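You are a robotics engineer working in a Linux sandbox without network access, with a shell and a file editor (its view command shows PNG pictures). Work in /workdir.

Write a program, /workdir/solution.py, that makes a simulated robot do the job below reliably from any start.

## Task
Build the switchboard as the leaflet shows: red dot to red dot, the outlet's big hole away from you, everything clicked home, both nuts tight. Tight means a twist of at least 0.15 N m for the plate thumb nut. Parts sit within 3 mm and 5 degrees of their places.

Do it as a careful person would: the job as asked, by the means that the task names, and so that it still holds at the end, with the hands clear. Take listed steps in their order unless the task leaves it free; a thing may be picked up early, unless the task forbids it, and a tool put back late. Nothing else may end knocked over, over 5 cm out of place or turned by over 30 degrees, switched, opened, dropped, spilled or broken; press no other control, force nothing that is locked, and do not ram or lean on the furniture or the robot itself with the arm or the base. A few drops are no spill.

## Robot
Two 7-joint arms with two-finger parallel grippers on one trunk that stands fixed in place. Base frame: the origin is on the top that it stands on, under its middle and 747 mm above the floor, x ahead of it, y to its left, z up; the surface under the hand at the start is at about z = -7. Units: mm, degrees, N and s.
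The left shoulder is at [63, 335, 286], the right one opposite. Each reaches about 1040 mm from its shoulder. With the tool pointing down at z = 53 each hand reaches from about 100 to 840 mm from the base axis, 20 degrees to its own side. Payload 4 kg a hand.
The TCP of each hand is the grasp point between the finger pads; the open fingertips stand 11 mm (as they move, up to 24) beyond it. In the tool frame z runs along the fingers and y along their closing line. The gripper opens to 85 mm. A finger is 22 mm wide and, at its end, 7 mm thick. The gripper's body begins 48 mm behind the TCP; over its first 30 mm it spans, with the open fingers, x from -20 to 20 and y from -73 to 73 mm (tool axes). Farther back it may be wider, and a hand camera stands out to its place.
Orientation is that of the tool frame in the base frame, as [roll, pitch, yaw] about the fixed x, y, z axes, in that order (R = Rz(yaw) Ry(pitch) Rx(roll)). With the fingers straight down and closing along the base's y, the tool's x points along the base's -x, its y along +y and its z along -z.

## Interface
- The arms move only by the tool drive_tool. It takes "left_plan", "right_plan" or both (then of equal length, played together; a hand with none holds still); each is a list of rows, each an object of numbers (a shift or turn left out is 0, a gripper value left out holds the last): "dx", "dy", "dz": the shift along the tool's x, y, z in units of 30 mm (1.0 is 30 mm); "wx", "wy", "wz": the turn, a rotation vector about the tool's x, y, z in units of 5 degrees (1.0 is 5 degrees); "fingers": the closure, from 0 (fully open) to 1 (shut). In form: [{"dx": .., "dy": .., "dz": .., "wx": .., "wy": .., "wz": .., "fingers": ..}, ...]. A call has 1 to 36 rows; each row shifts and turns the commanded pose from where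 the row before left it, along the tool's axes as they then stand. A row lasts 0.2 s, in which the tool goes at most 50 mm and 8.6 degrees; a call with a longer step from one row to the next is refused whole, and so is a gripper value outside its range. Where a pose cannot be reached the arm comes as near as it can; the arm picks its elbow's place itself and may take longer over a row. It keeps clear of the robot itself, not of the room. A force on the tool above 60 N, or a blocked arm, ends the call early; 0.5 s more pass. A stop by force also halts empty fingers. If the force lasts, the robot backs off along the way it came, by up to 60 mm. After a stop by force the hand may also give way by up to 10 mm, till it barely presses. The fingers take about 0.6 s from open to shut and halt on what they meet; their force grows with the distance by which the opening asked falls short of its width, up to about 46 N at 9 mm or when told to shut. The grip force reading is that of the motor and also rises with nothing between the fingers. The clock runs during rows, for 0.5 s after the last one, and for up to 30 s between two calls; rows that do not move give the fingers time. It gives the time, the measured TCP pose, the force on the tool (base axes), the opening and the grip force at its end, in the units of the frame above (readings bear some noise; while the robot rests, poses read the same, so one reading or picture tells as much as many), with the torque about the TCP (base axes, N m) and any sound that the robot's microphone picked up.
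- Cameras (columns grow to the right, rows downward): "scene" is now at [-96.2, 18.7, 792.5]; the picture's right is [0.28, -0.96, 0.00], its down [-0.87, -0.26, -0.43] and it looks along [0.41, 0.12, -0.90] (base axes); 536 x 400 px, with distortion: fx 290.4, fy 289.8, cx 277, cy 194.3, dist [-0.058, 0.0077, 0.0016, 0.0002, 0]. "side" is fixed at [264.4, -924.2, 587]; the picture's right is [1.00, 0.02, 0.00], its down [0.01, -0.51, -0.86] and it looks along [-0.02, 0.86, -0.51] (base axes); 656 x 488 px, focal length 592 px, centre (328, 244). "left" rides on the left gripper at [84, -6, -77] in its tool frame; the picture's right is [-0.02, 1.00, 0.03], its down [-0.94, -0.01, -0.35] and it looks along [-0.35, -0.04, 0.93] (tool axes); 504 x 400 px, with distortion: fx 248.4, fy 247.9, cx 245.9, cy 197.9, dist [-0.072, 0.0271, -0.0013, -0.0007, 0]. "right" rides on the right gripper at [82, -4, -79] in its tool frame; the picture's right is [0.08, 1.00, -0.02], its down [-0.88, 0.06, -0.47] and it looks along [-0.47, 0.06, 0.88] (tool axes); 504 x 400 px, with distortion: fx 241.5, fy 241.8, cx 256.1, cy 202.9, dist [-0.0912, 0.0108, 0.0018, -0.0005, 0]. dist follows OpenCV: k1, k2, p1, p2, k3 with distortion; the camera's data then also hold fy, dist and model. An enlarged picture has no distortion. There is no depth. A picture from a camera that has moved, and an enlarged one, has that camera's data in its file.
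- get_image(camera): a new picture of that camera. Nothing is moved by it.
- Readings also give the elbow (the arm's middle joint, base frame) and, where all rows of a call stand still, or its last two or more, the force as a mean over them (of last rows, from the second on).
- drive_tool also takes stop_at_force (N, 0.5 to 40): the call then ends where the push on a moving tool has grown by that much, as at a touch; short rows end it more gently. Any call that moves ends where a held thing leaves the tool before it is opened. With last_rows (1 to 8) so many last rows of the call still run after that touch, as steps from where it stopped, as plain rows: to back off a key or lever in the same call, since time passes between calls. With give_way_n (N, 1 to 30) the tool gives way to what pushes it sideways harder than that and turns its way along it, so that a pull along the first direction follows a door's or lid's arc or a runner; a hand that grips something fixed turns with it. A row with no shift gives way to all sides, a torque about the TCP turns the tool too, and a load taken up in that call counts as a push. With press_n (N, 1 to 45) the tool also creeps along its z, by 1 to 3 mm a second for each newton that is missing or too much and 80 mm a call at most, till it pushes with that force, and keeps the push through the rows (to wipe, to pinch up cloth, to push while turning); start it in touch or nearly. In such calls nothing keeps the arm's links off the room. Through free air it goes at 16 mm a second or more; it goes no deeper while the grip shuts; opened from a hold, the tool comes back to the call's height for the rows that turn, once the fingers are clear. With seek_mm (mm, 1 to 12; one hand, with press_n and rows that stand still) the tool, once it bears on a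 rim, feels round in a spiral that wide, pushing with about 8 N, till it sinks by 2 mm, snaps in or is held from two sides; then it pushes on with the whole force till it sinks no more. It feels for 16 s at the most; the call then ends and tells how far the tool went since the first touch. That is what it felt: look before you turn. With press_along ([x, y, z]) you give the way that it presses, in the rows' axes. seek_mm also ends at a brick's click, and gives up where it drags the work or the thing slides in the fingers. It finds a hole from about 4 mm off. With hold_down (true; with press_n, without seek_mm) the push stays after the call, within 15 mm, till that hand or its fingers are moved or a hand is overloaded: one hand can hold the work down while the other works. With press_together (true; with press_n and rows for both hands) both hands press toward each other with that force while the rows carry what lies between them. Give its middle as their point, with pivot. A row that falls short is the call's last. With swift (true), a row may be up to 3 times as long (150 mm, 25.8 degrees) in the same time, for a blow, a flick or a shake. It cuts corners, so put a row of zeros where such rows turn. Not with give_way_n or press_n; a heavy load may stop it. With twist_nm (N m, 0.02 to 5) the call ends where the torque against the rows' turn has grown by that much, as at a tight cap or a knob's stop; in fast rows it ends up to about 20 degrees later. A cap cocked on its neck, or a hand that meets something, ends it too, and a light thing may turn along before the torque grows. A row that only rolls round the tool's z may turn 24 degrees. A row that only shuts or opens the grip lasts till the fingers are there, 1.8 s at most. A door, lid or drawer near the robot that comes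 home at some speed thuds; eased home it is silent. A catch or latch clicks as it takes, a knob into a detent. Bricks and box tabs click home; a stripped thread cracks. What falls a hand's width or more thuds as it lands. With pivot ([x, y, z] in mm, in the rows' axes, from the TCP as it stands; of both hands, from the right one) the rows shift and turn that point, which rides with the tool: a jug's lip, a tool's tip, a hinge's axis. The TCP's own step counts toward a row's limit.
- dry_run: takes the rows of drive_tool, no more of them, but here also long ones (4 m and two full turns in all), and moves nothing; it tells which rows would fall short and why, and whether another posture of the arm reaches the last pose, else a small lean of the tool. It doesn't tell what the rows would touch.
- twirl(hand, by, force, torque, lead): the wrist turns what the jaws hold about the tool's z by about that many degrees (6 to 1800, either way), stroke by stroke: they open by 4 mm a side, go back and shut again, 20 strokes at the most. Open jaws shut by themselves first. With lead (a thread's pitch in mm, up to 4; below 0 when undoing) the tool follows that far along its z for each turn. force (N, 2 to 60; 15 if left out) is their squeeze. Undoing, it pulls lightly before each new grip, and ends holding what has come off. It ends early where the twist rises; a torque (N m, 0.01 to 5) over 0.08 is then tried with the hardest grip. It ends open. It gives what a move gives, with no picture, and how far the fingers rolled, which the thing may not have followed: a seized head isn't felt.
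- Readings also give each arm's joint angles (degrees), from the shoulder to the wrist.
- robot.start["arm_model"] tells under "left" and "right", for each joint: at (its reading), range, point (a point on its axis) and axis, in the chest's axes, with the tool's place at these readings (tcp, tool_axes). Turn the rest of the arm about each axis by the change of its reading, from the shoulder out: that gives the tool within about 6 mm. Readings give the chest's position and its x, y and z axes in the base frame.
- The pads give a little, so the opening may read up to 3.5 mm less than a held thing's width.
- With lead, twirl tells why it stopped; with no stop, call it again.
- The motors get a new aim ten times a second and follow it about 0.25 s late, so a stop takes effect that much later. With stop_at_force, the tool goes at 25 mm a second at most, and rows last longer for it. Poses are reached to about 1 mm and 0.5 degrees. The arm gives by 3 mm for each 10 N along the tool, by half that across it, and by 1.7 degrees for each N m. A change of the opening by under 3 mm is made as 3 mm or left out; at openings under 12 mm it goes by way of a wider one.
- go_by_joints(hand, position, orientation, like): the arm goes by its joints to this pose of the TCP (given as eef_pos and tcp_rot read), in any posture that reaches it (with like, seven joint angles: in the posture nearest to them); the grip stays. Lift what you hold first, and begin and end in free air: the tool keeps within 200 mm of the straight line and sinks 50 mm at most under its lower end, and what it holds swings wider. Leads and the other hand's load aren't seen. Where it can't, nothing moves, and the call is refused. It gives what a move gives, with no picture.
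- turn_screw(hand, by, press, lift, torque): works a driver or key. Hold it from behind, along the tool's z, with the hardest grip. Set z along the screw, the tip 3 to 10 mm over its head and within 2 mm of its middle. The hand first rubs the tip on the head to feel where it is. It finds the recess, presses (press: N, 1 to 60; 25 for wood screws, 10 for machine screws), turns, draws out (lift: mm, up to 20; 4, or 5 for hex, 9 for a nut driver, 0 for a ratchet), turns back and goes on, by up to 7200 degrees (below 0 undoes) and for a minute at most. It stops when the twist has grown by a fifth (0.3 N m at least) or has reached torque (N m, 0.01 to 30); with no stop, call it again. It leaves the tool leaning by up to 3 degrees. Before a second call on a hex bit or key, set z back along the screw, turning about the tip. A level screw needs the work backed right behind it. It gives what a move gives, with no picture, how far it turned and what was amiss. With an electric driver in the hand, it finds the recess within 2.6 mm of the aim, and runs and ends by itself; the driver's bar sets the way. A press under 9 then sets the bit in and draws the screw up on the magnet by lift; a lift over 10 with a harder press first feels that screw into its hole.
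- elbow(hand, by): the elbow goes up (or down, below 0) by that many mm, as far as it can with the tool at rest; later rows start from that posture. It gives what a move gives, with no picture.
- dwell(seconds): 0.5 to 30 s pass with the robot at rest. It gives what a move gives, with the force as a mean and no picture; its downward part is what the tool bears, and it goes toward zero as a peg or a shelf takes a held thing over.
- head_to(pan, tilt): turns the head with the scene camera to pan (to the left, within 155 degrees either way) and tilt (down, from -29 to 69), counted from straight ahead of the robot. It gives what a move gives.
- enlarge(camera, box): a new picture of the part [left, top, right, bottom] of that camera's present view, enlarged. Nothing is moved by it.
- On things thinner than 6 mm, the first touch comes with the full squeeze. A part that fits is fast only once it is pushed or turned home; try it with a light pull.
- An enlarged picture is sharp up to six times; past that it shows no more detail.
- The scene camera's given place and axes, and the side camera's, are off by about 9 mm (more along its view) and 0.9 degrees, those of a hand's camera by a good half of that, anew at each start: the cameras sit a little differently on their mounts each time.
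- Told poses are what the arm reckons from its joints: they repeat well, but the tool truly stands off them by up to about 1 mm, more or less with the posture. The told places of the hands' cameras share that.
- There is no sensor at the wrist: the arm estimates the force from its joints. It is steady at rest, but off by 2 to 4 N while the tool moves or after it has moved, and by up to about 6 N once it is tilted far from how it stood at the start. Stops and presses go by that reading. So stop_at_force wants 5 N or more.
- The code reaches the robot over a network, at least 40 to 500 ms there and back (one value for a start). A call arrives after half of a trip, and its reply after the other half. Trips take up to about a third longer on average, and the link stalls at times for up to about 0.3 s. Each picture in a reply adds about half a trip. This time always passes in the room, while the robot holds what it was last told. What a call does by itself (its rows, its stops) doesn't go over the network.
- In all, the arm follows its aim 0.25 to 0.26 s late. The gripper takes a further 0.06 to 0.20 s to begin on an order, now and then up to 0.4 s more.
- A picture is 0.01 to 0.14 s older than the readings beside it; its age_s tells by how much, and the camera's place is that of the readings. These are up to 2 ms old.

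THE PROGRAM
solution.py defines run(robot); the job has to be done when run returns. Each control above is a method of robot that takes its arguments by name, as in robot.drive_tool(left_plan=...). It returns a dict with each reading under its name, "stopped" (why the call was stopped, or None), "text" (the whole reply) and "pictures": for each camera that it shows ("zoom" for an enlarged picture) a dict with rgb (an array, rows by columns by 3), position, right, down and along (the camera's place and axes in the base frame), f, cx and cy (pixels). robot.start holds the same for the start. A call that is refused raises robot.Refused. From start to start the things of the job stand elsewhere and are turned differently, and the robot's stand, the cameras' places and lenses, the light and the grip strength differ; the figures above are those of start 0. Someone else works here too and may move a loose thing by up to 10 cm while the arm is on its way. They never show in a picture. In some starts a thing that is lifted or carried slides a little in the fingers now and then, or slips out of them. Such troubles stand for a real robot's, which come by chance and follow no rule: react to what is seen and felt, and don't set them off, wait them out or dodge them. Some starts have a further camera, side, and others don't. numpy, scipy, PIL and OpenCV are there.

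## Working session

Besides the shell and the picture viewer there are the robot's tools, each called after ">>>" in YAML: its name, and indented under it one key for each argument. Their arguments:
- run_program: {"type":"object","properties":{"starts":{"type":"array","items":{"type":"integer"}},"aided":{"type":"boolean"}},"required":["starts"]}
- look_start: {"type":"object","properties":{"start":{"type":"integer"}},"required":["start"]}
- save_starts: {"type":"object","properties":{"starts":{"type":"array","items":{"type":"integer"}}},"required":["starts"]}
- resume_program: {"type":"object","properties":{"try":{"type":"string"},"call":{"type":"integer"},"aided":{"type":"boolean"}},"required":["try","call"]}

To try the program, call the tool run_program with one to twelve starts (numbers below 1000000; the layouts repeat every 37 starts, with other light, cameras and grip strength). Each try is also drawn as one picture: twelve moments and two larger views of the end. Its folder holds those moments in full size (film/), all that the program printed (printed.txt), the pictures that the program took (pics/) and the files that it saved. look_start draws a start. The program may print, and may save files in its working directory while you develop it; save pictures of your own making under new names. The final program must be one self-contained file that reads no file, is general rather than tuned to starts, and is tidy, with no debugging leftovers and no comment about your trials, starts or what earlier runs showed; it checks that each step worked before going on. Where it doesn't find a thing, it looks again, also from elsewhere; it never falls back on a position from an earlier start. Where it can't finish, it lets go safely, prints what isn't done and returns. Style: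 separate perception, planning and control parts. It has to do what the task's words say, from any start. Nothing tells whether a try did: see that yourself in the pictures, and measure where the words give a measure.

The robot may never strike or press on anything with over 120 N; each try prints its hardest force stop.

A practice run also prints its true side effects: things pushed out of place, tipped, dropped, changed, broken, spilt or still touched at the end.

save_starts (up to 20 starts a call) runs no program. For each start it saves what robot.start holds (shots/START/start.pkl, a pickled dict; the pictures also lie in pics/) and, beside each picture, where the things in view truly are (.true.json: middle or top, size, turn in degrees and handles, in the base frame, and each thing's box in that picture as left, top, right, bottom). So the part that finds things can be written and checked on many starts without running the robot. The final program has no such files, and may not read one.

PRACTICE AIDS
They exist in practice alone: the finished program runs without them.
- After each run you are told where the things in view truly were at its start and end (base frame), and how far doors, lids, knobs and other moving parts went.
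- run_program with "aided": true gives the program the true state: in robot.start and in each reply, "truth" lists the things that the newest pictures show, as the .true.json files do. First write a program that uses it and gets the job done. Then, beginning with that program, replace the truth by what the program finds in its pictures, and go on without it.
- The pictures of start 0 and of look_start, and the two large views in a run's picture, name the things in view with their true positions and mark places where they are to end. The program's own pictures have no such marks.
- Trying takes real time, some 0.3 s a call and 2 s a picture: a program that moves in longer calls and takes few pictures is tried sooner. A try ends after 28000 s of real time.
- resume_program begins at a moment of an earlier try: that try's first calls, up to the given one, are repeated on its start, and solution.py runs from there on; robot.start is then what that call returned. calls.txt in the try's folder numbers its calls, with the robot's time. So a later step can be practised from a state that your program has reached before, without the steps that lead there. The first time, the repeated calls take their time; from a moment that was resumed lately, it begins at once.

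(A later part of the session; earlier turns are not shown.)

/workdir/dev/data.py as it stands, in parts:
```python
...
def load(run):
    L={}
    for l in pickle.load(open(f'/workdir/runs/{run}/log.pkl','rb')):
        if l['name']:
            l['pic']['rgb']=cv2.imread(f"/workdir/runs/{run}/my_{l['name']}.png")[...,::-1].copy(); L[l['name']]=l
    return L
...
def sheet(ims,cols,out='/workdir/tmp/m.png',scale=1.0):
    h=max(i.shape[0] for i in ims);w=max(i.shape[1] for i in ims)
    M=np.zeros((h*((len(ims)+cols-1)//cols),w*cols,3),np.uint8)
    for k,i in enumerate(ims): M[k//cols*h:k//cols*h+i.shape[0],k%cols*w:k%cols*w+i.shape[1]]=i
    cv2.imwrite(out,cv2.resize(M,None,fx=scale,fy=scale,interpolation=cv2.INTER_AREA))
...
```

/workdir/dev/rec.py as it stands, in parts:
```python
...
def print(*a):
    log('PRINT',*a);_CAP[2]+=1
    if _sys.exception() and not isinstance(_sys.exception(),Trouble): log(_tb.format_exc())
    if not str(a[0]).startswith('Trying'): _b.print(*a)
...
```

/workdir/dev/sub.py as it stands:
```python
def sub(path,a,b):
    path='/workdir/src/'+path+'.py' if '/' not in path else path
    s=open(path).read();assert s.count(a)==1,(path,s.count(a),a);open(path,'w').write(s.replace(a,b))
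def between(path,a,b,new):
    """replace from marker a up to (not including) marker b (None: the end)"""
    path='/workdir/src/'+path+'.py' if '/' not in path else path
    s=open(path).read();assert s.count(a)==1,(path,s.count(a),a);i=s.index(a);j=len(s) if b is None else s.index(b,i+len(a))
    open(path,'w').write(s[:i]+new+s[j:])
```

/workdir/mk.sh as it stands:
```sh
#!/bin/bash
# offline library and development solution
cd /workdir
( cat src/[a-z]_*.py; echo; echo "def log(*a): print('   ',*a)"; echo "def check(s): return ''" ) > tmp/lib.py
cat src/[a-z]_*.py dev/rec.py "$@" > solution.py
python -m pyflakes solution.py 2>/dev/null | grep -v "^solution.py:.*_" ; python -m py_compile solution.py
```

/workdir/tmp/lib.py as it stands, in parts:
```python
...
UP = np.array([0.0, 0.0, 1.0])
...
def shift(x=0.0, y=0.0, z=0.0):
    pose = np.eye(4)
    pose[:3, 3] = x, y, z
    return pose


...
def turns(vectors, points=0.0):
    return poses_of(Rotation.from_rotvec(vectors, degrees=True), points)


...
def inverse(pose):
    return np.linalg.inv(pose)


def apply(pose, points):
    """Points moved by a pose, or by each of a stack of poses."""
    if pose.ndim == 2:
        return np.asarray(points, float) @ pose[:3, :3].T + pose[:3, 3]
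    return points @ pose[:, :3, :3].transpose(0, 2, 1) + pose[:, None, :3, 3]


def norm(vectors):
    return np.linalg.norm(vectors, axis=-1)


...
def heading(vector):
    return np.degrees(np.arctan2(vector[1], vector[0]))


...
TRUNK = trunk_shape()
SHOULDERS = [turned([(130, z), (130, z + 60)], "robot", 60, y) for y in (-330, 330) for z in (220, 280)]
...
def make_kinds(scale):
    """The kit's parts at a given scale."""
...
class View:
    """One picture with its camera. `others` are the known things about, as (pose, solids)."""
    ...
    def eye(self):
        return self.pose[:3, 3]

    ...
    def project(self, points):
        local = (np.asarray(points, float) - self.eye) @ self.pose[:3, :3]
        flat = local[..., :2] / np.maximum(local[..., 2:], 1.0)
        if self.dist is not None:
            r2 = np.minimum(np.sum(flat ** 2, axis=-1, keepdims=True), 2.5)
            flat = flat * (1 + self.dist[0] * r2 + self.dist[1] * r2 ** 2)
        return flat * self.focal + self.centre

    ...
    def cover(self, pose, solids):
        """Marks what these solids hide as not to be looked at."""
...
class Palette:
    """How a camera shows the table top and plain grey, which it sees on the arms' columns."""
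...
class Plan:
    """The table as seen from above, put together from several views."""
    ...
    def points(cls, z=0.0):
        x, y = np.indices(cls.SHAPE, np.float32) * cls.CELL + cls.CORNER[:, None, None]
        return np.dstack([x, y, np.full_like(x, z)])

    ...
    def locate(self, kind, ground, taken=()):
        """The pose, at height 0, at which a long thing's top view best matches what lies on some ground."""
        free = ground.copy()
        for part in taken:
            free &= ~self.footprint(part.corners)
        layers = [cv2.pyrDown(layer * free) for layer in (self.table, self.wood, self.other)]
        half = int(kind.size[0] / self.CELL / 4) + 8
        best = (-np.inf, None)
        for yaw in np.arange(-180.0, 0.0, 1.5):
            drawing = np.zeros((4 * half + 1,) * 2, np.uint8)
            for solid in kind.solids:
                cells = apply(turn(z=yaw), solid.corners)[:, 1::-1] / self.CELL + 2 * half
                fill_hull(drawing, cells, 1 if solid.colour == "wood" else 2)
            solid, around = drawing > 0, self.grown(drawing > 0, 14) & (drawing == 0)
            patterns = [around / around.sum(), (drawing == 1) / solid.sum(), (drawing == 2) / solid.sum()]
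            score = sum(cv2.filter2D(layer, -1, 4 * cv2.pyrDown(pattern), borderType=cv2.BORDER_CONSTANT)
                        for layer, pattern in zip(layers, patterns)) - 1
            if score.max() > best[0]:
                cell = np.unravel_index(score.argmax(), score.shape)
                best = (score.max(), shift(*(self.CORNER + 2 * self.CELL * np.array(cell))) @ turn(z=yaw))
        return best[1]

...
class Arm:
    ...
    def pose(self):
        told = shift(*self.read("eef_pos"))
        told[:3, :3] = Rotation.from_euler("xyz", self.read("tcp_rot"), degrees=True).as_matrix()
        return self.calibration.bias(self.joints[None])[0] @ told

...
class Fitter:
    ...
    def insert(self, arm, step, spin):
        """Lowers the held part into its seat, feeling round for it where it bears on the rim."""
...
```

>>> run_program:
  starts: [20,21,22,23,24,25,26,27,28,29]

```text
start 20: the program ran to its end; ended at 2934 s after 1219 calls; force stops 0; side effects: none; picture: runs/050_start20/film.png
truly, at the start (base frame, mm): module grid middle [437.0, 380.0, 11.0], turned 80.0 degrees; face plate middle [381.0, -95.0, 13.0], turned -100.0 degrees; fuse module middle [402.0, -367.0, 10.0], turned -66.0 degrees; indicator module middle [262.0, -326.0, 10.0], turned 74.0 degrees; outlet module middle [110.0, 2.0, 14.0], turned 62.0 degrees; switch module middle [355.0, 405.0, 10.0], turned -170.0 degrees; switch module middle [159.0, 548.0, 10.0], turned -153.0 degrees; switch module middle [294.0, 457.0, 10.0], turned -54.0 degrees; switch module middle [479.0, -5.0, 10.0], turned 158.0 degrees; switch module middle [176.0, 301.0, 10.0], turned 138.0 degrees; bell push module middle [173.0, 401.0, 10.0], turned -41.0 degrees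; fan regulator module middle [122.0, 120.0, 19.0], turned -18.0 degrees; fuse carrier middle [255.0, -185.0, 6.0], turned 60.0 degrees; regulator cap middle [196.0, -191.0, 7.0], turned -44.0 degrees; plate thumb nut middle [27.0, -167.0, 7.0], turned 142.0 degrees; plate thumb nut middle [272.0, 572.0, 7.0], turned 160.0 degrees
truly, at the end (base frame, mm): module grid middle [268.0, 116.0, 49.0], turned -94.0 degrees; face plate middle [268.0, 116.0, 57.0], turned -94.0 degrees; fuse module middle [278.0, 246.0, 55.0], turned 86.0 degrees; indicator module middle [276.0, 223.0, 54.0], turned 86.0 degrees; outlet module middle [273.0, 187.0, 52.0], turned -94.0 degrees; switch module middle [271.0, 152.0, 55.0], turned -94.0 degrees; switch module middle [264.0, 57.0, 55.0], turned -94.0 degrees; switch module middle [269.0, 128.0, 55.0], turned -94.0 degrees; switch module middle [265.0, 80.0, 55.0], turned -95.0 degrees; switch module middle [268.0, 104.0, 55.0], turned -94.0 degrees; bell push module middle [263.0, 33.0, 55.0], turned -94.0 degrees; fan regulator module middle [260.0, -3.0, 58.0], turned -94.0 degrees; fuse carrier middle [278.0, 246.0, 79.0], turned -94.0 degrees; regulator cap middle [260.0, -3.0, 76.0], turned 3.0 degrees; plate thumb nut middle [256.0, -54.0, 70.0], turned 92.0 degrees; plate thumb nut middle [280.0, 285.0, 70.0], turned 17.0 degrees
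Trying again: the fuse slipped in the left hand.
Trying again: the fuse slipped in the right hand.
Trying again: the indicator slipped in the right hand.
Trying again: the switch slipped in the left hand.
Trying again: the plate slipped in the right hand.
Trying again: the nut slipped in the left hand.
The switchboard is built.

start 21: the program ran to its end; ended at 2480 s after 1137 calls; force stops 0; side effects: none; picture: runs/050_start21/film.png
truly, at the start (base frame, mm): module grid middle [430.0, 251.0, 1.0], turned -107.0 degrees; face plate middle [423.0, -280.0, 4.0], turned -97.0 degrees; fuse module middle [271.0, -237.0, 1.0], turned -141.0 degrees; indicator module middle [362.0, 533.0, 1.0], turned -6.0 degrees; outlet module middle [75.0, 220.0, 5.0], turned 54.0 degrees; switch module middle [390.0, -41.0, 1.0], turned 41.0 degrees; switch module middle [168.0, 120.0, 1.0], turned 177.0 degrees; switch module middle [324.0, -143.0, 1.0], turned -167.0 degrees; switch module middle [515.0, 256.0, 1.0], turned 13.0 degrees; switch module middle [250.0, -419.0, 1.0], turned 125.0 degrees; bell push module middle [213.0, 434.0, 1.0], turned 105.0 degrees; fan regulator module middle [91.0, -16.0, 10.0], turned -77.0 degrees; fuse carrier middle [81.0, 64.0, -3.0], turned -80.0 degrees; regulator cap middle [497.0, 56.0, -2.0], turned 77.0 degrees; plate thumb nut middle [125.0, -285.0, -2.0], turned -27.0 degrees; plate thumb nut middle [220.0, 352.0, -2.0], turned 40.0 degrees
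truly, at the end (base frame, mm): module grid middle [292.0, 87.0, 38.0], turned -91.0 degrees; face plate middle [292.0, 87.0, 46.0], turned 89.0 degrees; fuse module middle [295.0, 212.0, 44.0], turned -91.0 degrees; indicator module middle [295.0, 189.0, 43.0], turned -91.0 degrees; outlet module middle [294.0, 155.0, 41.0], turned -91.0 degrees; switch module middle [293.0, 98.0, 44.0], turned -91.0 degrees; switch module middle [293.0, 121.0, 44.0], turned -91.0 degrees; switch module middle [292.0, 53.0, 44.0], turned -91.0 degrees; switch module middle [292.0, 75.0, 44.0], turned -91.0 degrees; switch module middle [291.0, 30.0, 44.0], turned -91.0 degrees; bell push module middle [291.0, 7.0, 44.0], turned -91.0 degrees; fan regulator module middle [290.0, -27.0, 47.0], turned -91.0 degrees; fuse carrier middle [295.0, 212.0, 67.0], turned 89.0 degrees; regulator cap middle [290.0, -27.0, 64.0], turned 56.0 degrees; plate thumb nut middle [288.0, -75.0, 58.0], turned -10.0 degrees; plate thumb nut middle [295.0, 250.0, 58.0], turned 50.0 degrees
Trying again: the indicator slipped in the left hand.
Trying again: the indicator isn't where it was.
Trying again: the switch was misjudged.
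Trying again: the switch was misjudged.
Trying again: the switch was misjudged.
Trying again: the switch was misjudged.
Trying again: the bell push was misjudged.
Trying again: the bell push was misjudged.
Trying again: the bell push was misjudged.
Trying again: the bell push was misjudged.
Trying again: the bell push was misjudged.
Trying again: the bell push was misjudged.
Trying again: the bell push was misjudged.
Trying again: the bell push was misjudged.
Trying again: the bell push was misjudged.
Trying again: the bell push was misjudged.
The switchboard is built.

start 22: the program ran to its end; ended at 2097 s after 950 calls; force stops 0; side effects: none; picture: runs/050_start22/film.png
truly, at the start (base frame, mm): module grid middle [442.0, 175.0, 11.0], turned -97.0 degrees; face plate middle [369.0, -377.0, 11.0], turned -94.0 degrees; fuse module middle [312.0, 419.0, 8.0], turned 165.0 degrees; indicator module middle [263.0, -496.0, 8.0], turned 169.0 degrees; outlet module middle [248.0, -273.0, 12.0], turned 171.0 degrees; switch module middle [139.0, -370.0, 8.0], turned -43.0 degrees; switch module middle [220.0, 324.0, 8.0], turned 48.0 degrees; switch module middle [378.0, -51.0, 8.0], turned -113.0 degrees; switch module middle [369.0, 352.0, 8.0], turned -23.0 degrees; switch module middle [252.0, -399.0, 8.0], turned -114.0 degrees; bell push module middle [154.0, -269.0, 8.0], turned -89.0 degrees; fan regulator module middle [73.0, 115.0, 17.0], turned -19.0 degrees; fuse carrier middle [208.0, 3.0, 4.0], turned 76.0 degrees; regulator cap middle [514.0, 77.0, 5.0], turned -11.0 degrees; plate thumb nut middle [319.0, 225.0, 5.0], turned -175.0 degrees; plate thumb nut middle [202.0, -77.0, 5.0], turned 57.0 degrees
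truly, at the end (base frame, mm): module grid middle [279.0, -26.0, 45.0], turned -96.0 degrees; face plate middle [279.0, -26.0, 52.0], turned 84.0 degrees; fuse module middle [293.0, 95.0, 50.0], turned -96.0 degrees; indicator module middle [291.0, 73.0, 49.0], turned -96.0 degrees; outlet module middle [287.0, 40.0, 48.0], turned -96.0 degrees; switch module middle [273.0, -81.0, 50.0], turned -96.0 degrees; switch module middle [281.0, -15.0, 50.0], turned -96.0 degrees; switch module middle [283.0, 7.0, 50.0], turned -97.0 degrees; switch module middle [276.0, -59.0, 50.0], turned -96.0 degrees; switch module middle [278.0, -37.0, 50.0], turned -96.0 degrees; bell push module middle [271.0, -103.0, 50.0], turned -96.0 degrees; fan regulator module middle [267.0, -137.0, 53.0], turned -96.0 degrees; fuse carrier middle [293.0, 95.0, 72.0], turned 83.0 degrees; regulator cap middle [267.0, -137.0, 70.0], turned 10.0 degrees; plate thumb nut middle [296.0, 133.0, 64.0], turned 28.0 degrees; plate thumb nut middle [261.0, -183.0, 64.0], turned -180.0 degrees
The switchboard is built.

start 23: the program ran to its end; ended at 15 s after 7 calls; force stops 0; side effects: none; picture: runs/050_start23/film.png
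truly, at the start (base frame, mm): module grid middle [212.0, 99.0, 9.0], turned -31.0 degrees; face plate middle [594.0, -188.0, 7.0], turned -34.0 degrees; fuse module middle [53.0, 82.0, 6.0], turned 27.0 degrees; indicator module middle [262.0, 155.0, 6.0], turned -94.0 degrees; outlet module middle [492.0, -370.0, 10.0], turned 45.0 degrees; switch module middle [-36.0, 101.0, 6.0], turned -49.0 degrees; switch module middle [615.0, -362.0, 6.0], turned -78.0 degrees; switch module middle [-44.0, 276.0, 6.0], turned -154.0 degrees; switch module middle [457.0, -453.0, 6.0], turned -60.0 degrees; switch module middle [362.0, 94.0, 6.0], turned -171.0 degrees; bell push module middle [-75.0, -161.0, 6.0], turned -93.0 degrees; fan regulator module middle [46.0, -129.0, 15.0], turned -51.0 degrees; fuse carrier middle [744.0, -393.0, 2.0], turned 128.0 degrees; regulator cap middle [522.0, -302.0, 3.0], turned -152.0 degrees; plate thumb nut middle [321.0, -343.0, 3.0], turned 98.0 degrees; plate thumb nut middle [426.0, -374.0, 3.0], turned -122.0 degrees
truly, at the end (base frame, mm): module grid middle [212.0, 99.0, 9.0], turned -31.0 degrees; face plate middle [594.0, -188.0, 7.0], turned -34.0 degrees; fuse module middle [53.0, 82.0, 6.0], turned 27.0 degrees; indicator module middle [262.0, 155.0, 6.0], turned -94.0 degrees; outlet module middle [492.0, -370.0, 10.0], turned 45.0 degrees; switch module middle [-36.0, 101.0, 6.0], turned -49.0 degrees; switch module middle [615.0, -362.0, 6.0], turned -78.0 degrees; switch module middle [-44.0, 276.0, 6.0], turned -154.0 degrees; switch module middle [457.0, -453.0, 6.0], turned -60.0 degrees; switch module middle [362.0, 94.0, 6.0], turned -171.0 degrees; bell push module middle [-75.0, -161.0, 6.0], turned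 -93.0 degrees; fan regulator module middle [46.0, -129.0, 15.0], turned -51.0 degrees; fuse carrier middle [744.0, -393.0, 2.0], turned 128.0 degrees; regulator cap middle [522.0, -302.0, 3.0], turned -152.0 degrees; plate thumb nut middle [321.0, -343.0, 3.0], turned 98.0 degrees; plate thumb nut middle [426.0, -374.0, 3.0], turned -122.0 degrees
Stopped: the left hand ended 152 mm and 76 degrees short.
Not done: grid, fuse, indicator, outlet, switch, switch, switch, switch, switch, bell push, regulator, plate, cap, carrier, nut, nut

start 24: the program ran to its end; ended at 2387 s after 1057 calls; force stops 0; side effects: none; picture: runs/050_start24/film.png
truly, at the start (base frame, mm): module grid middle [463.0, 13.0, 7.0], turned -110.0 degrees; face plate middle [552.0, 425.0, 3.0], turned -99.0 degrees; fuse module middle [88.0, 145.0, 5.0], turned 27.0 degrees; indicator module middle [235.0, 358.0, 5.0], turned -99.0 degrees; outlet module middle [442.0, 375.0, 9.0], turned -20.0 degrees; switch module middle [460.0, 670.0, 5.0], turned -134.0 degrees; switch module middle [405.0, 790.0, 5.0], turned -70.0 degrees; switch module middle [277.0, -167.0, 5.0], turned -172.0 degrees; switch module middle [349.0, -41.0, 5.0], turned -123.0 degrees; switch module middle [447.0, 229.0, 5.0], turned -114.0 degrees; bell push module middle [394.0, 519.0, 5.0], turned -163.0 degrees; fan regulator module middle [83.0, -34.0, 14.0], turned -94.0 degrees; fuse carrier middle [216.0, -37.0, 1.0], turned -139.0 degrees; regulator cap middle [167.0, 206.0, 2.0], turned 170.0 degrees; plate thumb nut middle [202.0, -85.0, 2.0], turned 148.0 degrees; plate thumb nut middle [411.0, 570.0, 2.0], turned -14.0 degrees
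truly, at the end (base frame, mm): module grid middle [329.0, 224.0, 45.0], turned -95.0 degrees; face plate middle [329.0, 224.0, 54.0], turned -95.0 degrees; fuse module middle [342.0, 357.0, 51.0], turned 84.0 degrees; indicator module middle [340.0, 333.0, 50.0], turned 85.0 degrees; outlet module middle [336.0, 297.0, 49.0], turned -95.0 degrees; switch module middle [328.0, 211.0, 51.0], turned -95.0 degrees; switch module middle [324.0, 163.0, 51.0], turned -95.0 degrees; switch module middle [326.0, 187.0, 51.0], turned -95.0 degrees; switch module middle [330.0, 236.0, 51.0], turned -95.0 degrees; switch module middle [333.0, 260.0, 51.0], turned -95.0 degrees; bell push module middle [322.0, 138.0, 51.0], turned -95.0 degrees; fan regulator module middle [318.0, 102.0, 54.0], turned -95.0 degrees; fuse carrier middle [342.0, 357.0, 76.0], turned 84.0 degrees; regulator cap middle [318.0, 102.0, 73.0], turned 126.0 degrees; plate thumb nut middle [312.0, 50.0, 66.0], turned -175.0 degrees; plate thumb nut middle [344.0, 398.0, 66.0], turned 4.0 degrees
Trying again: the switch slipped in the right hand.
Trying again: the switch slipped in the left hand.
Trying again: the switch slipped in the left hand.
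Trying again: the switch was misjudged.
The switchboard is built.

start 25: the program ran to its end; ended at 2242 s after 969 calls; force stops 0; side effects: none; picture: runs/050_start25/film.png
truly, at the start (base frame, mm): module grid middle [463.0, 240.0, 7.0], turned -74.0 degrees; face plate middle [432.0, -159.0, 7.0], turned -96.0 degrees; fuse module middle [73.0, -193.0, 5.0], turned -78.0 degrees; indicator module middle [316.0, -276.0, 5.0], turned 132.0 degrees; outlet module middle [284.0, 322.0, 8.0], turned -10.0 degrees; switch module middle [522.0, -40.0, 5.0], turned -124.0 degrees; switch module middle [363.0, 311.0, 5.0], turned -15.0 degrees; switch module middle [170.0, 378.0, 5.0], turned -123.0 degrees; switch module middle [218.0, 195.0, 5.0], turned -15.0 degrees; switch module middle [247.0, -255.0, 5.0], turned 62.0 degrees; bell push module middle [212.0, 0.0, 5.0], turned -66.0 degrees; fan regulator module middle [211.0, -375.0, 14.0], turned -164.0 degrees; fuse carrier middle [348.0, -398.0, 0.0], turned -43.0 degrees; regulator cap middle [129.0, 14.0, 1.0], turned -71.0 degrees; plate thumb nut middle [321.0, 416.0, 1.0], turned -168.0 degrees; plate thumb nut middle [232.0, 69.0, 1.0], turned 70.0 degrees
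truly, at the end (base frame, mm): module grid middle [309.0, 37.0, 45.0], turned -89.0 degrees; face plate middle [309.0, 37.0, 53.0], turned -89.0 degrees; fuse module middle [308.0, 171.0, 50.0], turned -89.0 degrees; indicator module middle [308.0, 146.0, 49.0], turned 91.0 degrees; outlet module middle [308.0, 110.0, 48.0], turned -89.0 degrees; switch module middle [310.0, 1.0, 51.0], turned -89.0 degrees; switch module middle [309.0, 49.0, 50.0], turned -89.0 degrees; switch module middle [309.0, -24.0, 50.0], turned -89.0 degrees; switch module middle [308.0, 74.0, 50.0], turned -90.0 degrees; switch module middle [309.0, 25.0, 50.0], turned -89.0 degrees; bell push module middle [310.0, -48.0, 50.0], turned -89.0 degrees; fan regulator module middle [310.0, -84.0, 53.0], turned -89.0 degrees; fuse carrier middle [308.0, 171.0, 75.0], turned -89.0 degrees; regulator cap middle [310.0, -84.0, 72.0], turned -61.0 degrees; plate thumb nut middle [310.0, -137.0, 65.0], turned -19.0 degrees; plate thumb nut middle [306.0, 210.0, 65.0], turned -15.0 degrees
The switchboard is built.

start 26: the program ran to its end; ended at 2273 s after 987 calls; force stops 0; side effects: none; picture: runs/050_start26/film.png
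truly, at the start (base frame, mm): module grid middle [503.0, 395.0, 7.0], turned -88.0 degrees; face plate middle [459.0, -28.0, 7.0], turned -97.0 degrees; fuse module middle [95.0, -204.0, 5.0], turned -56.0 degrees; indicator module middle [270.0, -307.0, 5.0], turned -115.0 degrees; outlet module middle [353.0, 460.0, 8.0], turned -22.0 degrees; switch module middle [177.0, 533.0, 5.0], turned 87.0 degrees; switch module middle [196.0, 448.0, 5.0], turned -169.0 degrees; switch module middle [357.0, 542.0, 5.0], turned -167.0 degrees; switch module middle [307.0, 635.0, 5.0], turned -67.0 degrees; switch module middle [236.0, -153.0, 5.0], turned -124.0 degrees; bell push module middle [305.0, 717.0, 5.0], turned -163.0 degrees; fan regulator module middle [324.0, -184.0, 14.0], turned 166.0 degrees; fuse carrier middle [412.0, 173.0, 0.0], turned -10.0 degrees; regulator cap middle [238.0, -41.0, 1.0], turned -178.0 degrees; plate thumb nut middle [395.0, -332.0, 1.0], turned -98.0 degrees; plate thumb nut middle [257.0, 291.0, 1.0], turned -174.0 degrees
truly, at the end (base frame, mm): module grid middle [333.0, 199.0, 45.0], turned -97.0 degrees; face plate middle [333.0, 199.0, 54.0], turned -97.0 degrees; fuse module middle [350.0, 335.0, 51.0], turned 83.0 degrees; indicator module middle [347.0, 310.0, 50.0], turned 84.0 degrees; outlet module middle [342.0, 273.0, 49.0], turned -97.0 degrees; switch module middle [326.0, 138.0, 51.0], turned -97.0 degrees; switch module middle [338.0, 236.0, 51.0], turned -97.0 degrees; switch module middle [335.0, 212.0, 51.0], turned -97.0 degrees; switch module middle [329.0, 162.0, 51.0], turned -96.0 degrees; switch module middle [332.0, 187.0, 51.0], turned -97.0 degrees; bell push module middle [323.0, 113.0, 51.0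], turned -97.0 degrees; fan regulator module middle [318.0, 76.0, 54.0], turned -97.0 degrees; fuse carrier middle [350.0, 335.0, 76.0], turned 83.0 degrees; regulator cap middle [318.0, 76.0, 73.0], turned -149.0 degrees; plate thumb nut middle [313.0, 22.0, 66.0], turned 147.0 degrees; plate thumb nut middle [355.0, 374.0, 66.0], turned -22.0 degrees
Trying again: the switch slipped in the left hand.
The switchboard is built.

start 27: the program ran to its end; ended at 2300 s after 989 calls; force stops 0; side effects: none; picture: runs/050_start27/film.png
truly, at the start (base frame, mm): module grid middle [444.0, 300.0, 13.0], turned -98.0 degrees; face plate middle [448.0, -115.0, 13.0], turned -73.0 degrees; fuse module middle [294.0, -298.0, 10.0], turned 80.0 degrees; indicator module middle [537.0, -154.0, 10.0], turned -93.0 degrees; outlet module middle [336.0, 345.0, 13.0], turned 89.0 degrees; switch module middle [245.0, 365.0, 10.0], turned 153.0 degrees; switch module middle [311.0, -396.0, 10.0], turned 46.0 degrees; switch module middle [152.0, 306.0, 10.0], turned -124.0 degrees; switch module middle [95.0, 425.0, 10.0], turned 79.0 degrees; switch module middle [526.0, 108.0, 10.0], turned 91.0 degrees; bell push module middle [158.0, 171.0, 10.0], turned 85.0 degrees; fan regulator module middle [274.0, -152.0, 18.0], turned -24.0 degrees; fuse carrier middle [367.0, -293.0, 6.0], turned -94.0 degrees; regulator cap middle [290.0, 425.0, 6.0], turned -160.0 degrees; plate thumb nut middle [609.0, -163.0, 6.0], turned 14.0 degrees; plate thumb nut middle [258.0, 574.0, 6.0], turned -99.0 degrees
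truly, at the end (base frame, mm): module grid middle [303.0, 83.0, 47.0], turned -84.0 degrees; face plate middle [303.0, 83.0, 54.0], turned -84.0 degrees; fuse module middle [292.0, 205.0, 52.0], turned 96.0 degrees; indicator module middle [294.0, 183.0, 51.0], turned -84.0 degrees; outlet module middle [297.0, 150.0, 50.0], turned -84.0 degrees; switch module middle [304.0, 71.0, 52.0], turned -84.0 degrees; switch module middle [306.0, 49.0, 52.0], turned -85.0 degrees; switch module middle [303.0, 94.0, 52.0], turned -84.0 degrees; switch module middle [309.0, 27.0, 52.0], turned -84.0 degrees; switch module middle [300.0, 116.0, 52.0], turned -84.0 degrees; bell push module middle [311.0, 4.0, 52.0], turned -85.0 degrees; fan regulator module middle [314.0, -29.0, 55.0], turned -84.0 degrees; fuse carrier middle [292.0, 205.0, 74.0], turned -84.0 degrees; regulator cap middle [314.0, -29.0, 72.0], turned 114.0 degrees; plate thumb nut middle [319.0, -77.0, 66.0], turned 40.0 degrees; plate thumb nut middle [288.0, 242.0, 66.0], turned 31.0 degrees
The switchboard is built.

start 28: the program ran to its end; ended at 2319 s after 1061 calls; force stops 0; side effects: none; picture: runs/050_start28/film.png
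truly, at the start (base frame, mm): module grid middle [425.0, 320.0, 12.0], turned 98.0 degrees; face plate middle [421.0, -92.0, 11.0], turned 83.0 degrees; fuse module middle [204.0, 559.0, 11.0], turned 158.0 degrees; indicator module middle [340.0, 340.0, 11.0], turned 97.0 degrees; outlet module middle [284.0, 432.0, 15.0], turned -98.0 degrees; switch module middle [282.0, 328.0, 11.0], turned 10.0 degrees; switch module middle [116.0, 145.0, 11.0], turned 87.0 degrees; switch module middle [104.0, 422.0, 11.0], turned -162.0 degrees; switch module middle [503.0, -100.0, 11.0], turned -67.0 degrees; switch module middle [142.0, -217.0, 11.0], turned 41.0 degrees; bell push module middle [186.0, -411.0, 11.0], turned 58.0 degrees; fan regulator module middle [306.0, -226.0, 20.0], turned 20.0 degrees; fuse carrier middle [593.0, -239.0, 7.0], turned -92.0 degrees; regulator cap middle [228.0, -473.0, 8.0], turned -3.0 degrees; plate thumb nut middle [342.0, -425.0, 8.0], turned -58.0 degrees; plate thumb nut middle [172.0, 316.0, 8.0], turned -101.0 degrees
truly, at the end (base frame, mm): module grid middle [284.0, 45.0, 50.0], turned -86.0 degrees; face plate middle [284.0, 45.0, 58.0], turned 94.0 degrees; fuse module middle [275.0, 176.0, 56.0], turned -86.0 degrees; indicator module middle [277.0, 153.0, 55.0], turned 94.0 degrees; outlet module middle [279.0, 117.0, 53.0], turned -86.0 degrees; switch module middle [287.0, -14.0, 56.0], turned -87.0 degrees; switch module middle [282.0, 81.0, 56.0], turned -86.0 degrees; switch module middle [286.0, 10.0, 56.0], turned -86.0 degrees; switch module middle [283.0, 57.0, 56.0], turned -86.0 degrees; switch module middle [285.0, 34.0, 56.0], turned -86.0 degrees; bell push module middle [289.0, -38.0, 56.0],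 turned -86.0 degrees; fan regulator module middle [291.0, -74.0, 59.0], turned 94.0 degrees; fuse carrier middle [275.0, 176.0, 80.0], turned -87.0 degrees; regulator cap middle [291.0, -74.0, 77.0], turned -137.0 degrees; plate thumb nut middle [295.0, -125.0, 71.0], turned 128.0 degrees; plate thumb nut middle [273.0, 215.0, 71.0], turned 91.0 degrees
Trying again: the grid slipped in the left hand.
Trying again: the indicator slipped in the left hand.
Trying again: the indicator slipped in the left hand.
The switchboard is built.

start 29: the program ran to its end; ended at 2182 s after 970 calls; force stops 0; side effects: none; picture: runs/050_start29/film.png
truly, at the start (base frame, mm): module grid middle [387.0, 357.0, 11.0], turned -86.0 degrees; face plate middle [448.0, -76.0, 11.0], turned -81.0 degrees; fuse module middle [245.0, -332.0, 8.0], turned 78.0 degrees; indicator module middle [281.0, 593.0, 8.0], turned -123.0 degrees; outlet module middle [295.0, 468.0, 12.0], turned 145.0 degrees; switch module middle [530.0, 438.0, 8.0], turned -156.0 degrees; switch module middle [317.0, -412.0, 8.0], turned 88.0 degrees; switch module middle [213.0, 473.0, 8.0], turned -2.0 degrees; switch module middle [186.0, 577.0, 8.0], turned -169.0 degrees; switch module middle [180.0, -302.0, 8.0], turned -37.0 degrees; bell push module middle [461.0, 328.0, 8.0], turned -140.0 degrees; fan regulator module middle [374.0, -144.0, 17.0], turned 167.0 degrees; fuse carrier middle [454.0, 144.0, 4.0], turned -164.0 degrees; regulator cap middle [149.0, 38.0, 5.0], turned -170.0 degrees; plate thumb nut middle [72.0, 249.0, 5.0], turned -16.0 degrees; plate thumb nut middle [167.0, -205.0, 5.0], turned 135.0 degrees
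truly, at the end (base frame, mm): module grid middle [284.0, 113.0, 45.0], turned -83.0 degrees; face plate middle [284.0, 113.0, 52.0], turned -83.0 degrees; fuse module middle [270.0, 234.0, 50.0], turned 97.0 degrees; indicator module middle [273.0, 212.0, 49.0], turned -83.0 degrees; outlet module middle [276.0, 179.0, 48.0], turned -84.0 degrees; switch module middle [280.0, 146.0, 50.0], turned -83.0 degrees; switch module middle [288.0, 80.0, 50.0], turned -83.0 degrees; switch module middle [291.0, 58.0, 50.0], turned -83.0 degrees; switch module middle [286.0, 102.0, 50.0], turned -83.0 degrees; switch module middle [283.0, 124.0, 50.0], turned -83.0 degrees; bell push module middle [293.0, 36.0, 50.0], turned -83.0 degrees; fan regulator module middle [297.0, 3.0, 53.0], turned 97.0 degrees; fuse carrier middle [270.0, 234.0, 72.0], turned -83.0 degrees; regulator cap middle [297.0, 3.0, 69.0], turned -164.0 degrees; plate thumb nut middle [265.0, 271.0, 63.0], turned -80.0 degrees; plate thumb nut middle [302.0, -44.0, 63.0], turned -27.0 degrees
Trying again: the switch slipped in the left hand.
Trying again: the nut slipped in the left hand.
The switchboard is built.
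```

View /workdir/runs/050_start23/film.png

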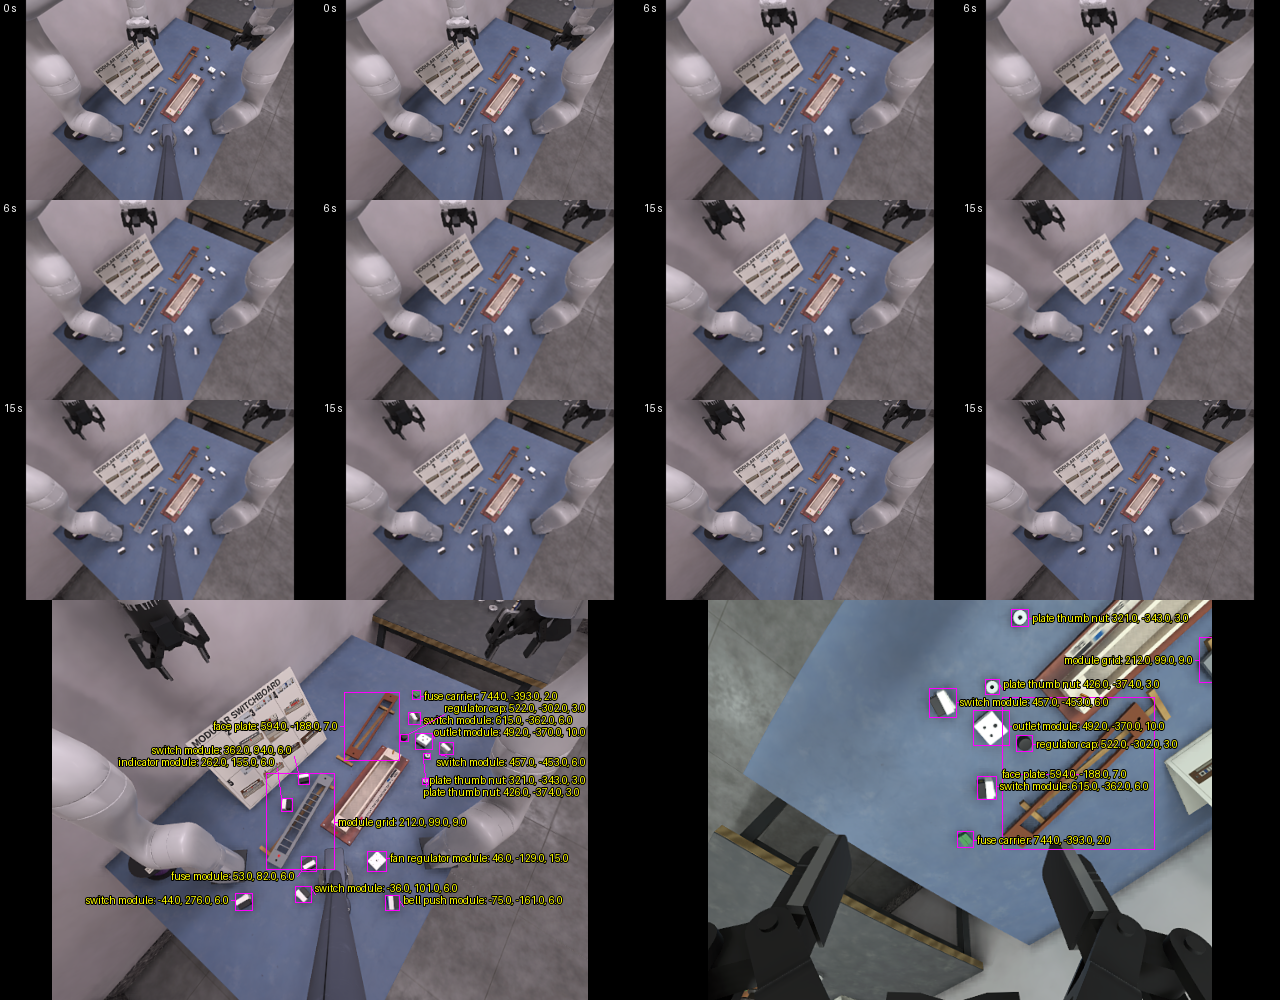

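```bash
cd /workdir && cp solution.py tmp/final_050.py && cp -r src tmp/src_050
cat runs/050_start23/calls.txt; ls shots
```

```text
1 0.2 s get_image
2 0.7 s get_image
3 2.2 s drive_tool
4 3.4 s drive_tool
5 5.0 s drive_tool
6 6.2 s drive_tool
7 15.3 s go_by_joints
0
1
10
11
12
13
14
15
16
17
18
19
2
3
4
5
6
7
8
9
```

>>> save_starts:
  starts: [23,60,97]

```text
shots/23: start.pkl, pics/000_scene.true.json, pics/000_right.true.json, pics/000_left.true.json, pics/000_side.true.json
shots/60: start.pkl, pics/000_scene.true.json, pics/000_right.true.json, pics/000_left.true.json, pics/000_side.true.json
shots/97: start.pkl, pics/000_scene.true.json, pics/000_right.true.json, pics/000_left.true.json, pics/000_side.true.json
```

```bash
cd /workdir/dev && export OMP_NUM_THREADS=1 && cat > t73.py <<'E'
from data import *
import os
ims=[]
for n in (23,60,97):
    S=pickle.load(open(f'../shots/{n}/start.pkl','rb'))
    print(n,[S[k] for k in('left_eef_pos','right_eef_pos','head pan, tilt')],S['left_joint angles'],S['left_elbow'])
    ims+=[cv2.resize(S['pictures'][c]['rgb'][...,::-1],(536,400)) for c in('scene','side')]
sheet(ims[:4],2)
print([k for k in S if k!='pictures'])
print([(n,pickle.load(open(f'../shots/{n}/start.pkl','rb'))['head pan, tilt']) for n in range(20)])
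E
python t73.py
```

```text
23 [[451.8, 86.4, 329.3], [442.7, -444.1, 272.5], [-3.6, 65.9]] [18.8, 22.2, -19.9, 76.0, 7.5, 83.0, 141.7] [211.2, 284.9, 676.0]
60 [[458.9, 37.2, 369.4], [442.5, -315.9, 262.5], [-2.5, 64.5]] [32.4, 25.7, -6.6, 62.0, 2.9, 92.3, 141.6] [215.9, 236.9, 665.2]
97 [[459.0, 18.7, 369.4], [378.7, -260.5, 345.4], [-3.4, 63.7]] [30.4, 27.9, -14.0, 59.1, 6.4, 93.6, 137.6] [232.0, 236.0, 658.0]
['stopped', 'text', 'time', 'left_eef_pos', 'left_tcp_rot', 'left_ft_force', 'left_moment', 'left_width', 'left_finger_force', 'left_joint angles', 'left_elbow', 'right_eef_pos', 'right_tcp_rot', 'right_ft_force', 'right_moment', 'right_width', 'right_finger_force', 'right_joint angles', 'right_elbow', 'chest position', 'chest axes', 'head pan, tilt', 'arm_model']
[(0, [16.4, 64.7]), (1, [-17.6, 65.1]), (2, [22.1, 61.9]), (3, [11.0, 63.4]), (4, [-18.6, 63.9]), (5, [-2.7, 64.0]), (6, [0.1, 65.7]), (7, [-8.7, 68.8]), (8, [-21.5, 65.2]), (9, [9.4, 66.0]), (10, [1.2, 68.8]), (11, [0.8, 65.1]), (12, [-20.3, 61.1]), (13, [-3.8, 65.5]), (14, [-3.5, 68.8]), (15, [16.8, 68.8]), (16, [-20.8, 68.8]), (17, [19.1, 57.1]), (18, [-23.3, 62.7]), (19, [31.2, 66.6])]
```

View /workdir/tmp/m.png

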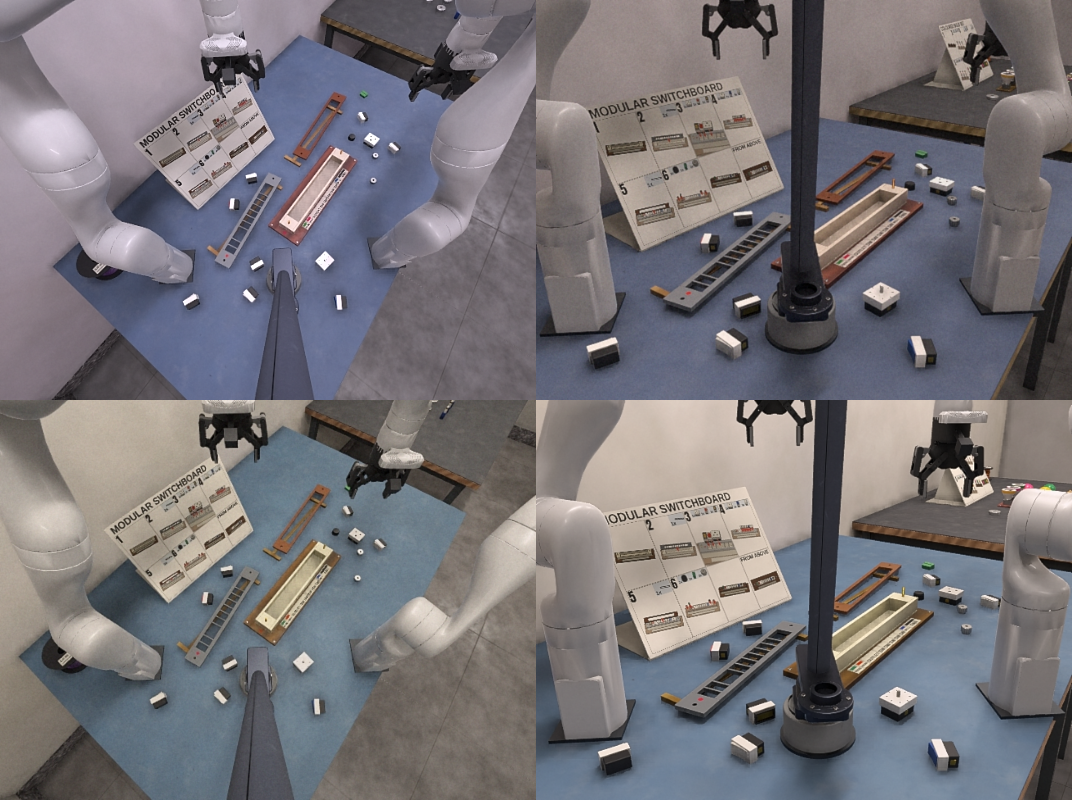

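```bash
cd /workdir && export OMP_NUM_THREADS=1
python - <<'E'
import sys; sys.path.insert(0,'dev')
from sub import sub
sub('f_survey','''def largest_piece(mask):''','''def straight_side(points, bearing, spread):
    """The straightest side of a patch that faces about so, as a pose on that side whose x points out of the patch."""
    sides = turns(np.outer(bearing + np.arange(-spread, spread, 0.5), UP))
    reach = points @ sides[:, :3, 0].T
    outmost = np.percentile(reach, 99.7, axis=0)
    best = np.argmax(np.sum(reach > outmost - 10, axis=0))
    return sides[best] @ shift(outmost[best])


def largest_piece(mask):''')
E
./mk.sh; cd dev; cat > t74.py <<'E'
from data import *
import lib,inspect,textwrap
src=textwrap.dedent(inspect.getsource(Plan.locate)).replace('np.arange(-180.0, 0.0, 1.5)','RANGE').replace('return best[1]','return best');exec(src,vars(lib))
ims=[]
for n in [*range(20),23,60,97]:
    S=pickle.load(open(f'../shots/{n}/start.pkl','rb'))
    v=View(S['pictures']['scene']);v.palette=Palette([v]);v.cover(np.eye(4),TRUNK+SHOULDERS)
    P=Plan([v],-5.);k=make_kinds(1.04)['box']
    lib.RANGE=np.arange(-180,0,1.5);s1,pose=lib.locate(P,k,P.top);y=heading(pose[:3,0])
    lib.RANGE=y+180+np.arange(-3,3.1,1.5);s2,_=lib.locate(P,k,P.top)
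    pts=P.points()[P.bare&P.top][::5];w=straight_side(pts,y+90,20);l=apply(inverse(w),pts);e=l[l[:,0]>-10]
    print(n,pose[:2,3].astype(int),round(y+90),f'{s1:.2f} {s2:.2f} wall {heading(w[:3,0]):.1f} {norm(w[:3,3]):.0f} box-wall {-apply(inverse(w),pose[:3,3])[0]:.0f} span {np.ptp(e[:,1]):.0f}')
    im=v.rgb[...,::-1].copy();cv2.polylines(im,[v.project(apply(w,[(0,t,-5) for t in range(-1200,1200,50)])).astype(np.int32)],False,(0,0,255),2);ims.append(cv2.resize(im,(268,200)))
sheet(ims[-12:],4)
E
python t74.py
```

```text
0 [276  54] 6 0.54 0.42 wall 6.5 807 box-wall 527 span 1200
1 [ 324 -154] 6 0.52 0.42 wall 6.5 823 box-wall 519 span 1349
2 [276 286] -6 0.32 0.28 wall -6.0 776 box-wall 531 span 1334
3 [284 174] -8 0.39 0.24 wall -8.0 779 box-wall 522 span 1269
4 [468 126] -4 0.26 0.22 wall 3.0 801 box-wall 327 span 1350
5 [312 -66] 2 0.56 0.52 wall 1.5 847 box-wall 537 span 1295
6 [284  42] -2 0.40 0.33 wall -1.5 799 box-wall 516 span 1357
7 [264 -58] 3 0.31 0.24 wall 3.5 786 box-wall 526 span 1375
8 [488  26] 10 0.37 0.36 wall 5.0 845 box-wall 356 span 1261
9 [292 110] -8 0.47 0.41 wall -7.5 810 box-wall 535 span 1376
10 [280  82] 6 0.48 0.45 wall 5.5 812 box-wall 526 span 1151
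11 [444 174] -9 0.33 0.31 wall -6.5 789 box-wall 367 span 1310
12 [ 272 -230] 0 0.41 0.41 wall -1.0 788 box-wall 512 span 1250
13 [312 -46] 0 0.44 0.31 wall 0.5 856 box-wall 544 span 1410
14 [236 -26] 0 0.46 0.32 wall 0.0 784 box-wall 548 span 1366
15 [288  50] -2 0.50 0.35 wall -1.0 822 box-wall 535 span 1396
16 [ 308 -178] 2 0.34 0.23 wall 1.5 850 box-wall 546 span 1415
17 [328 146] -3 0.53 0.53 wall -2.5 855 box-wall 534 span 1372
18 [ 284 -266] 6 0.41 0.30 wall 6.5 762 box-wall 510 span 1222
19 [260 182] -4 0.43 0.34 wall -3.5 755 box-wall 507 span 1335
23 [ 296 -146] 51 0.58 0.40 wall 50.5 587 box-wall 511 span 1267
60 [ 320 -138] 51 0.51 0.33 wall 50.5 636 box-wall 539 span 1225
97 [ 308 -150] 51 0.58 0.42 wall 51.0 596 box-wall 519 span 1185
```

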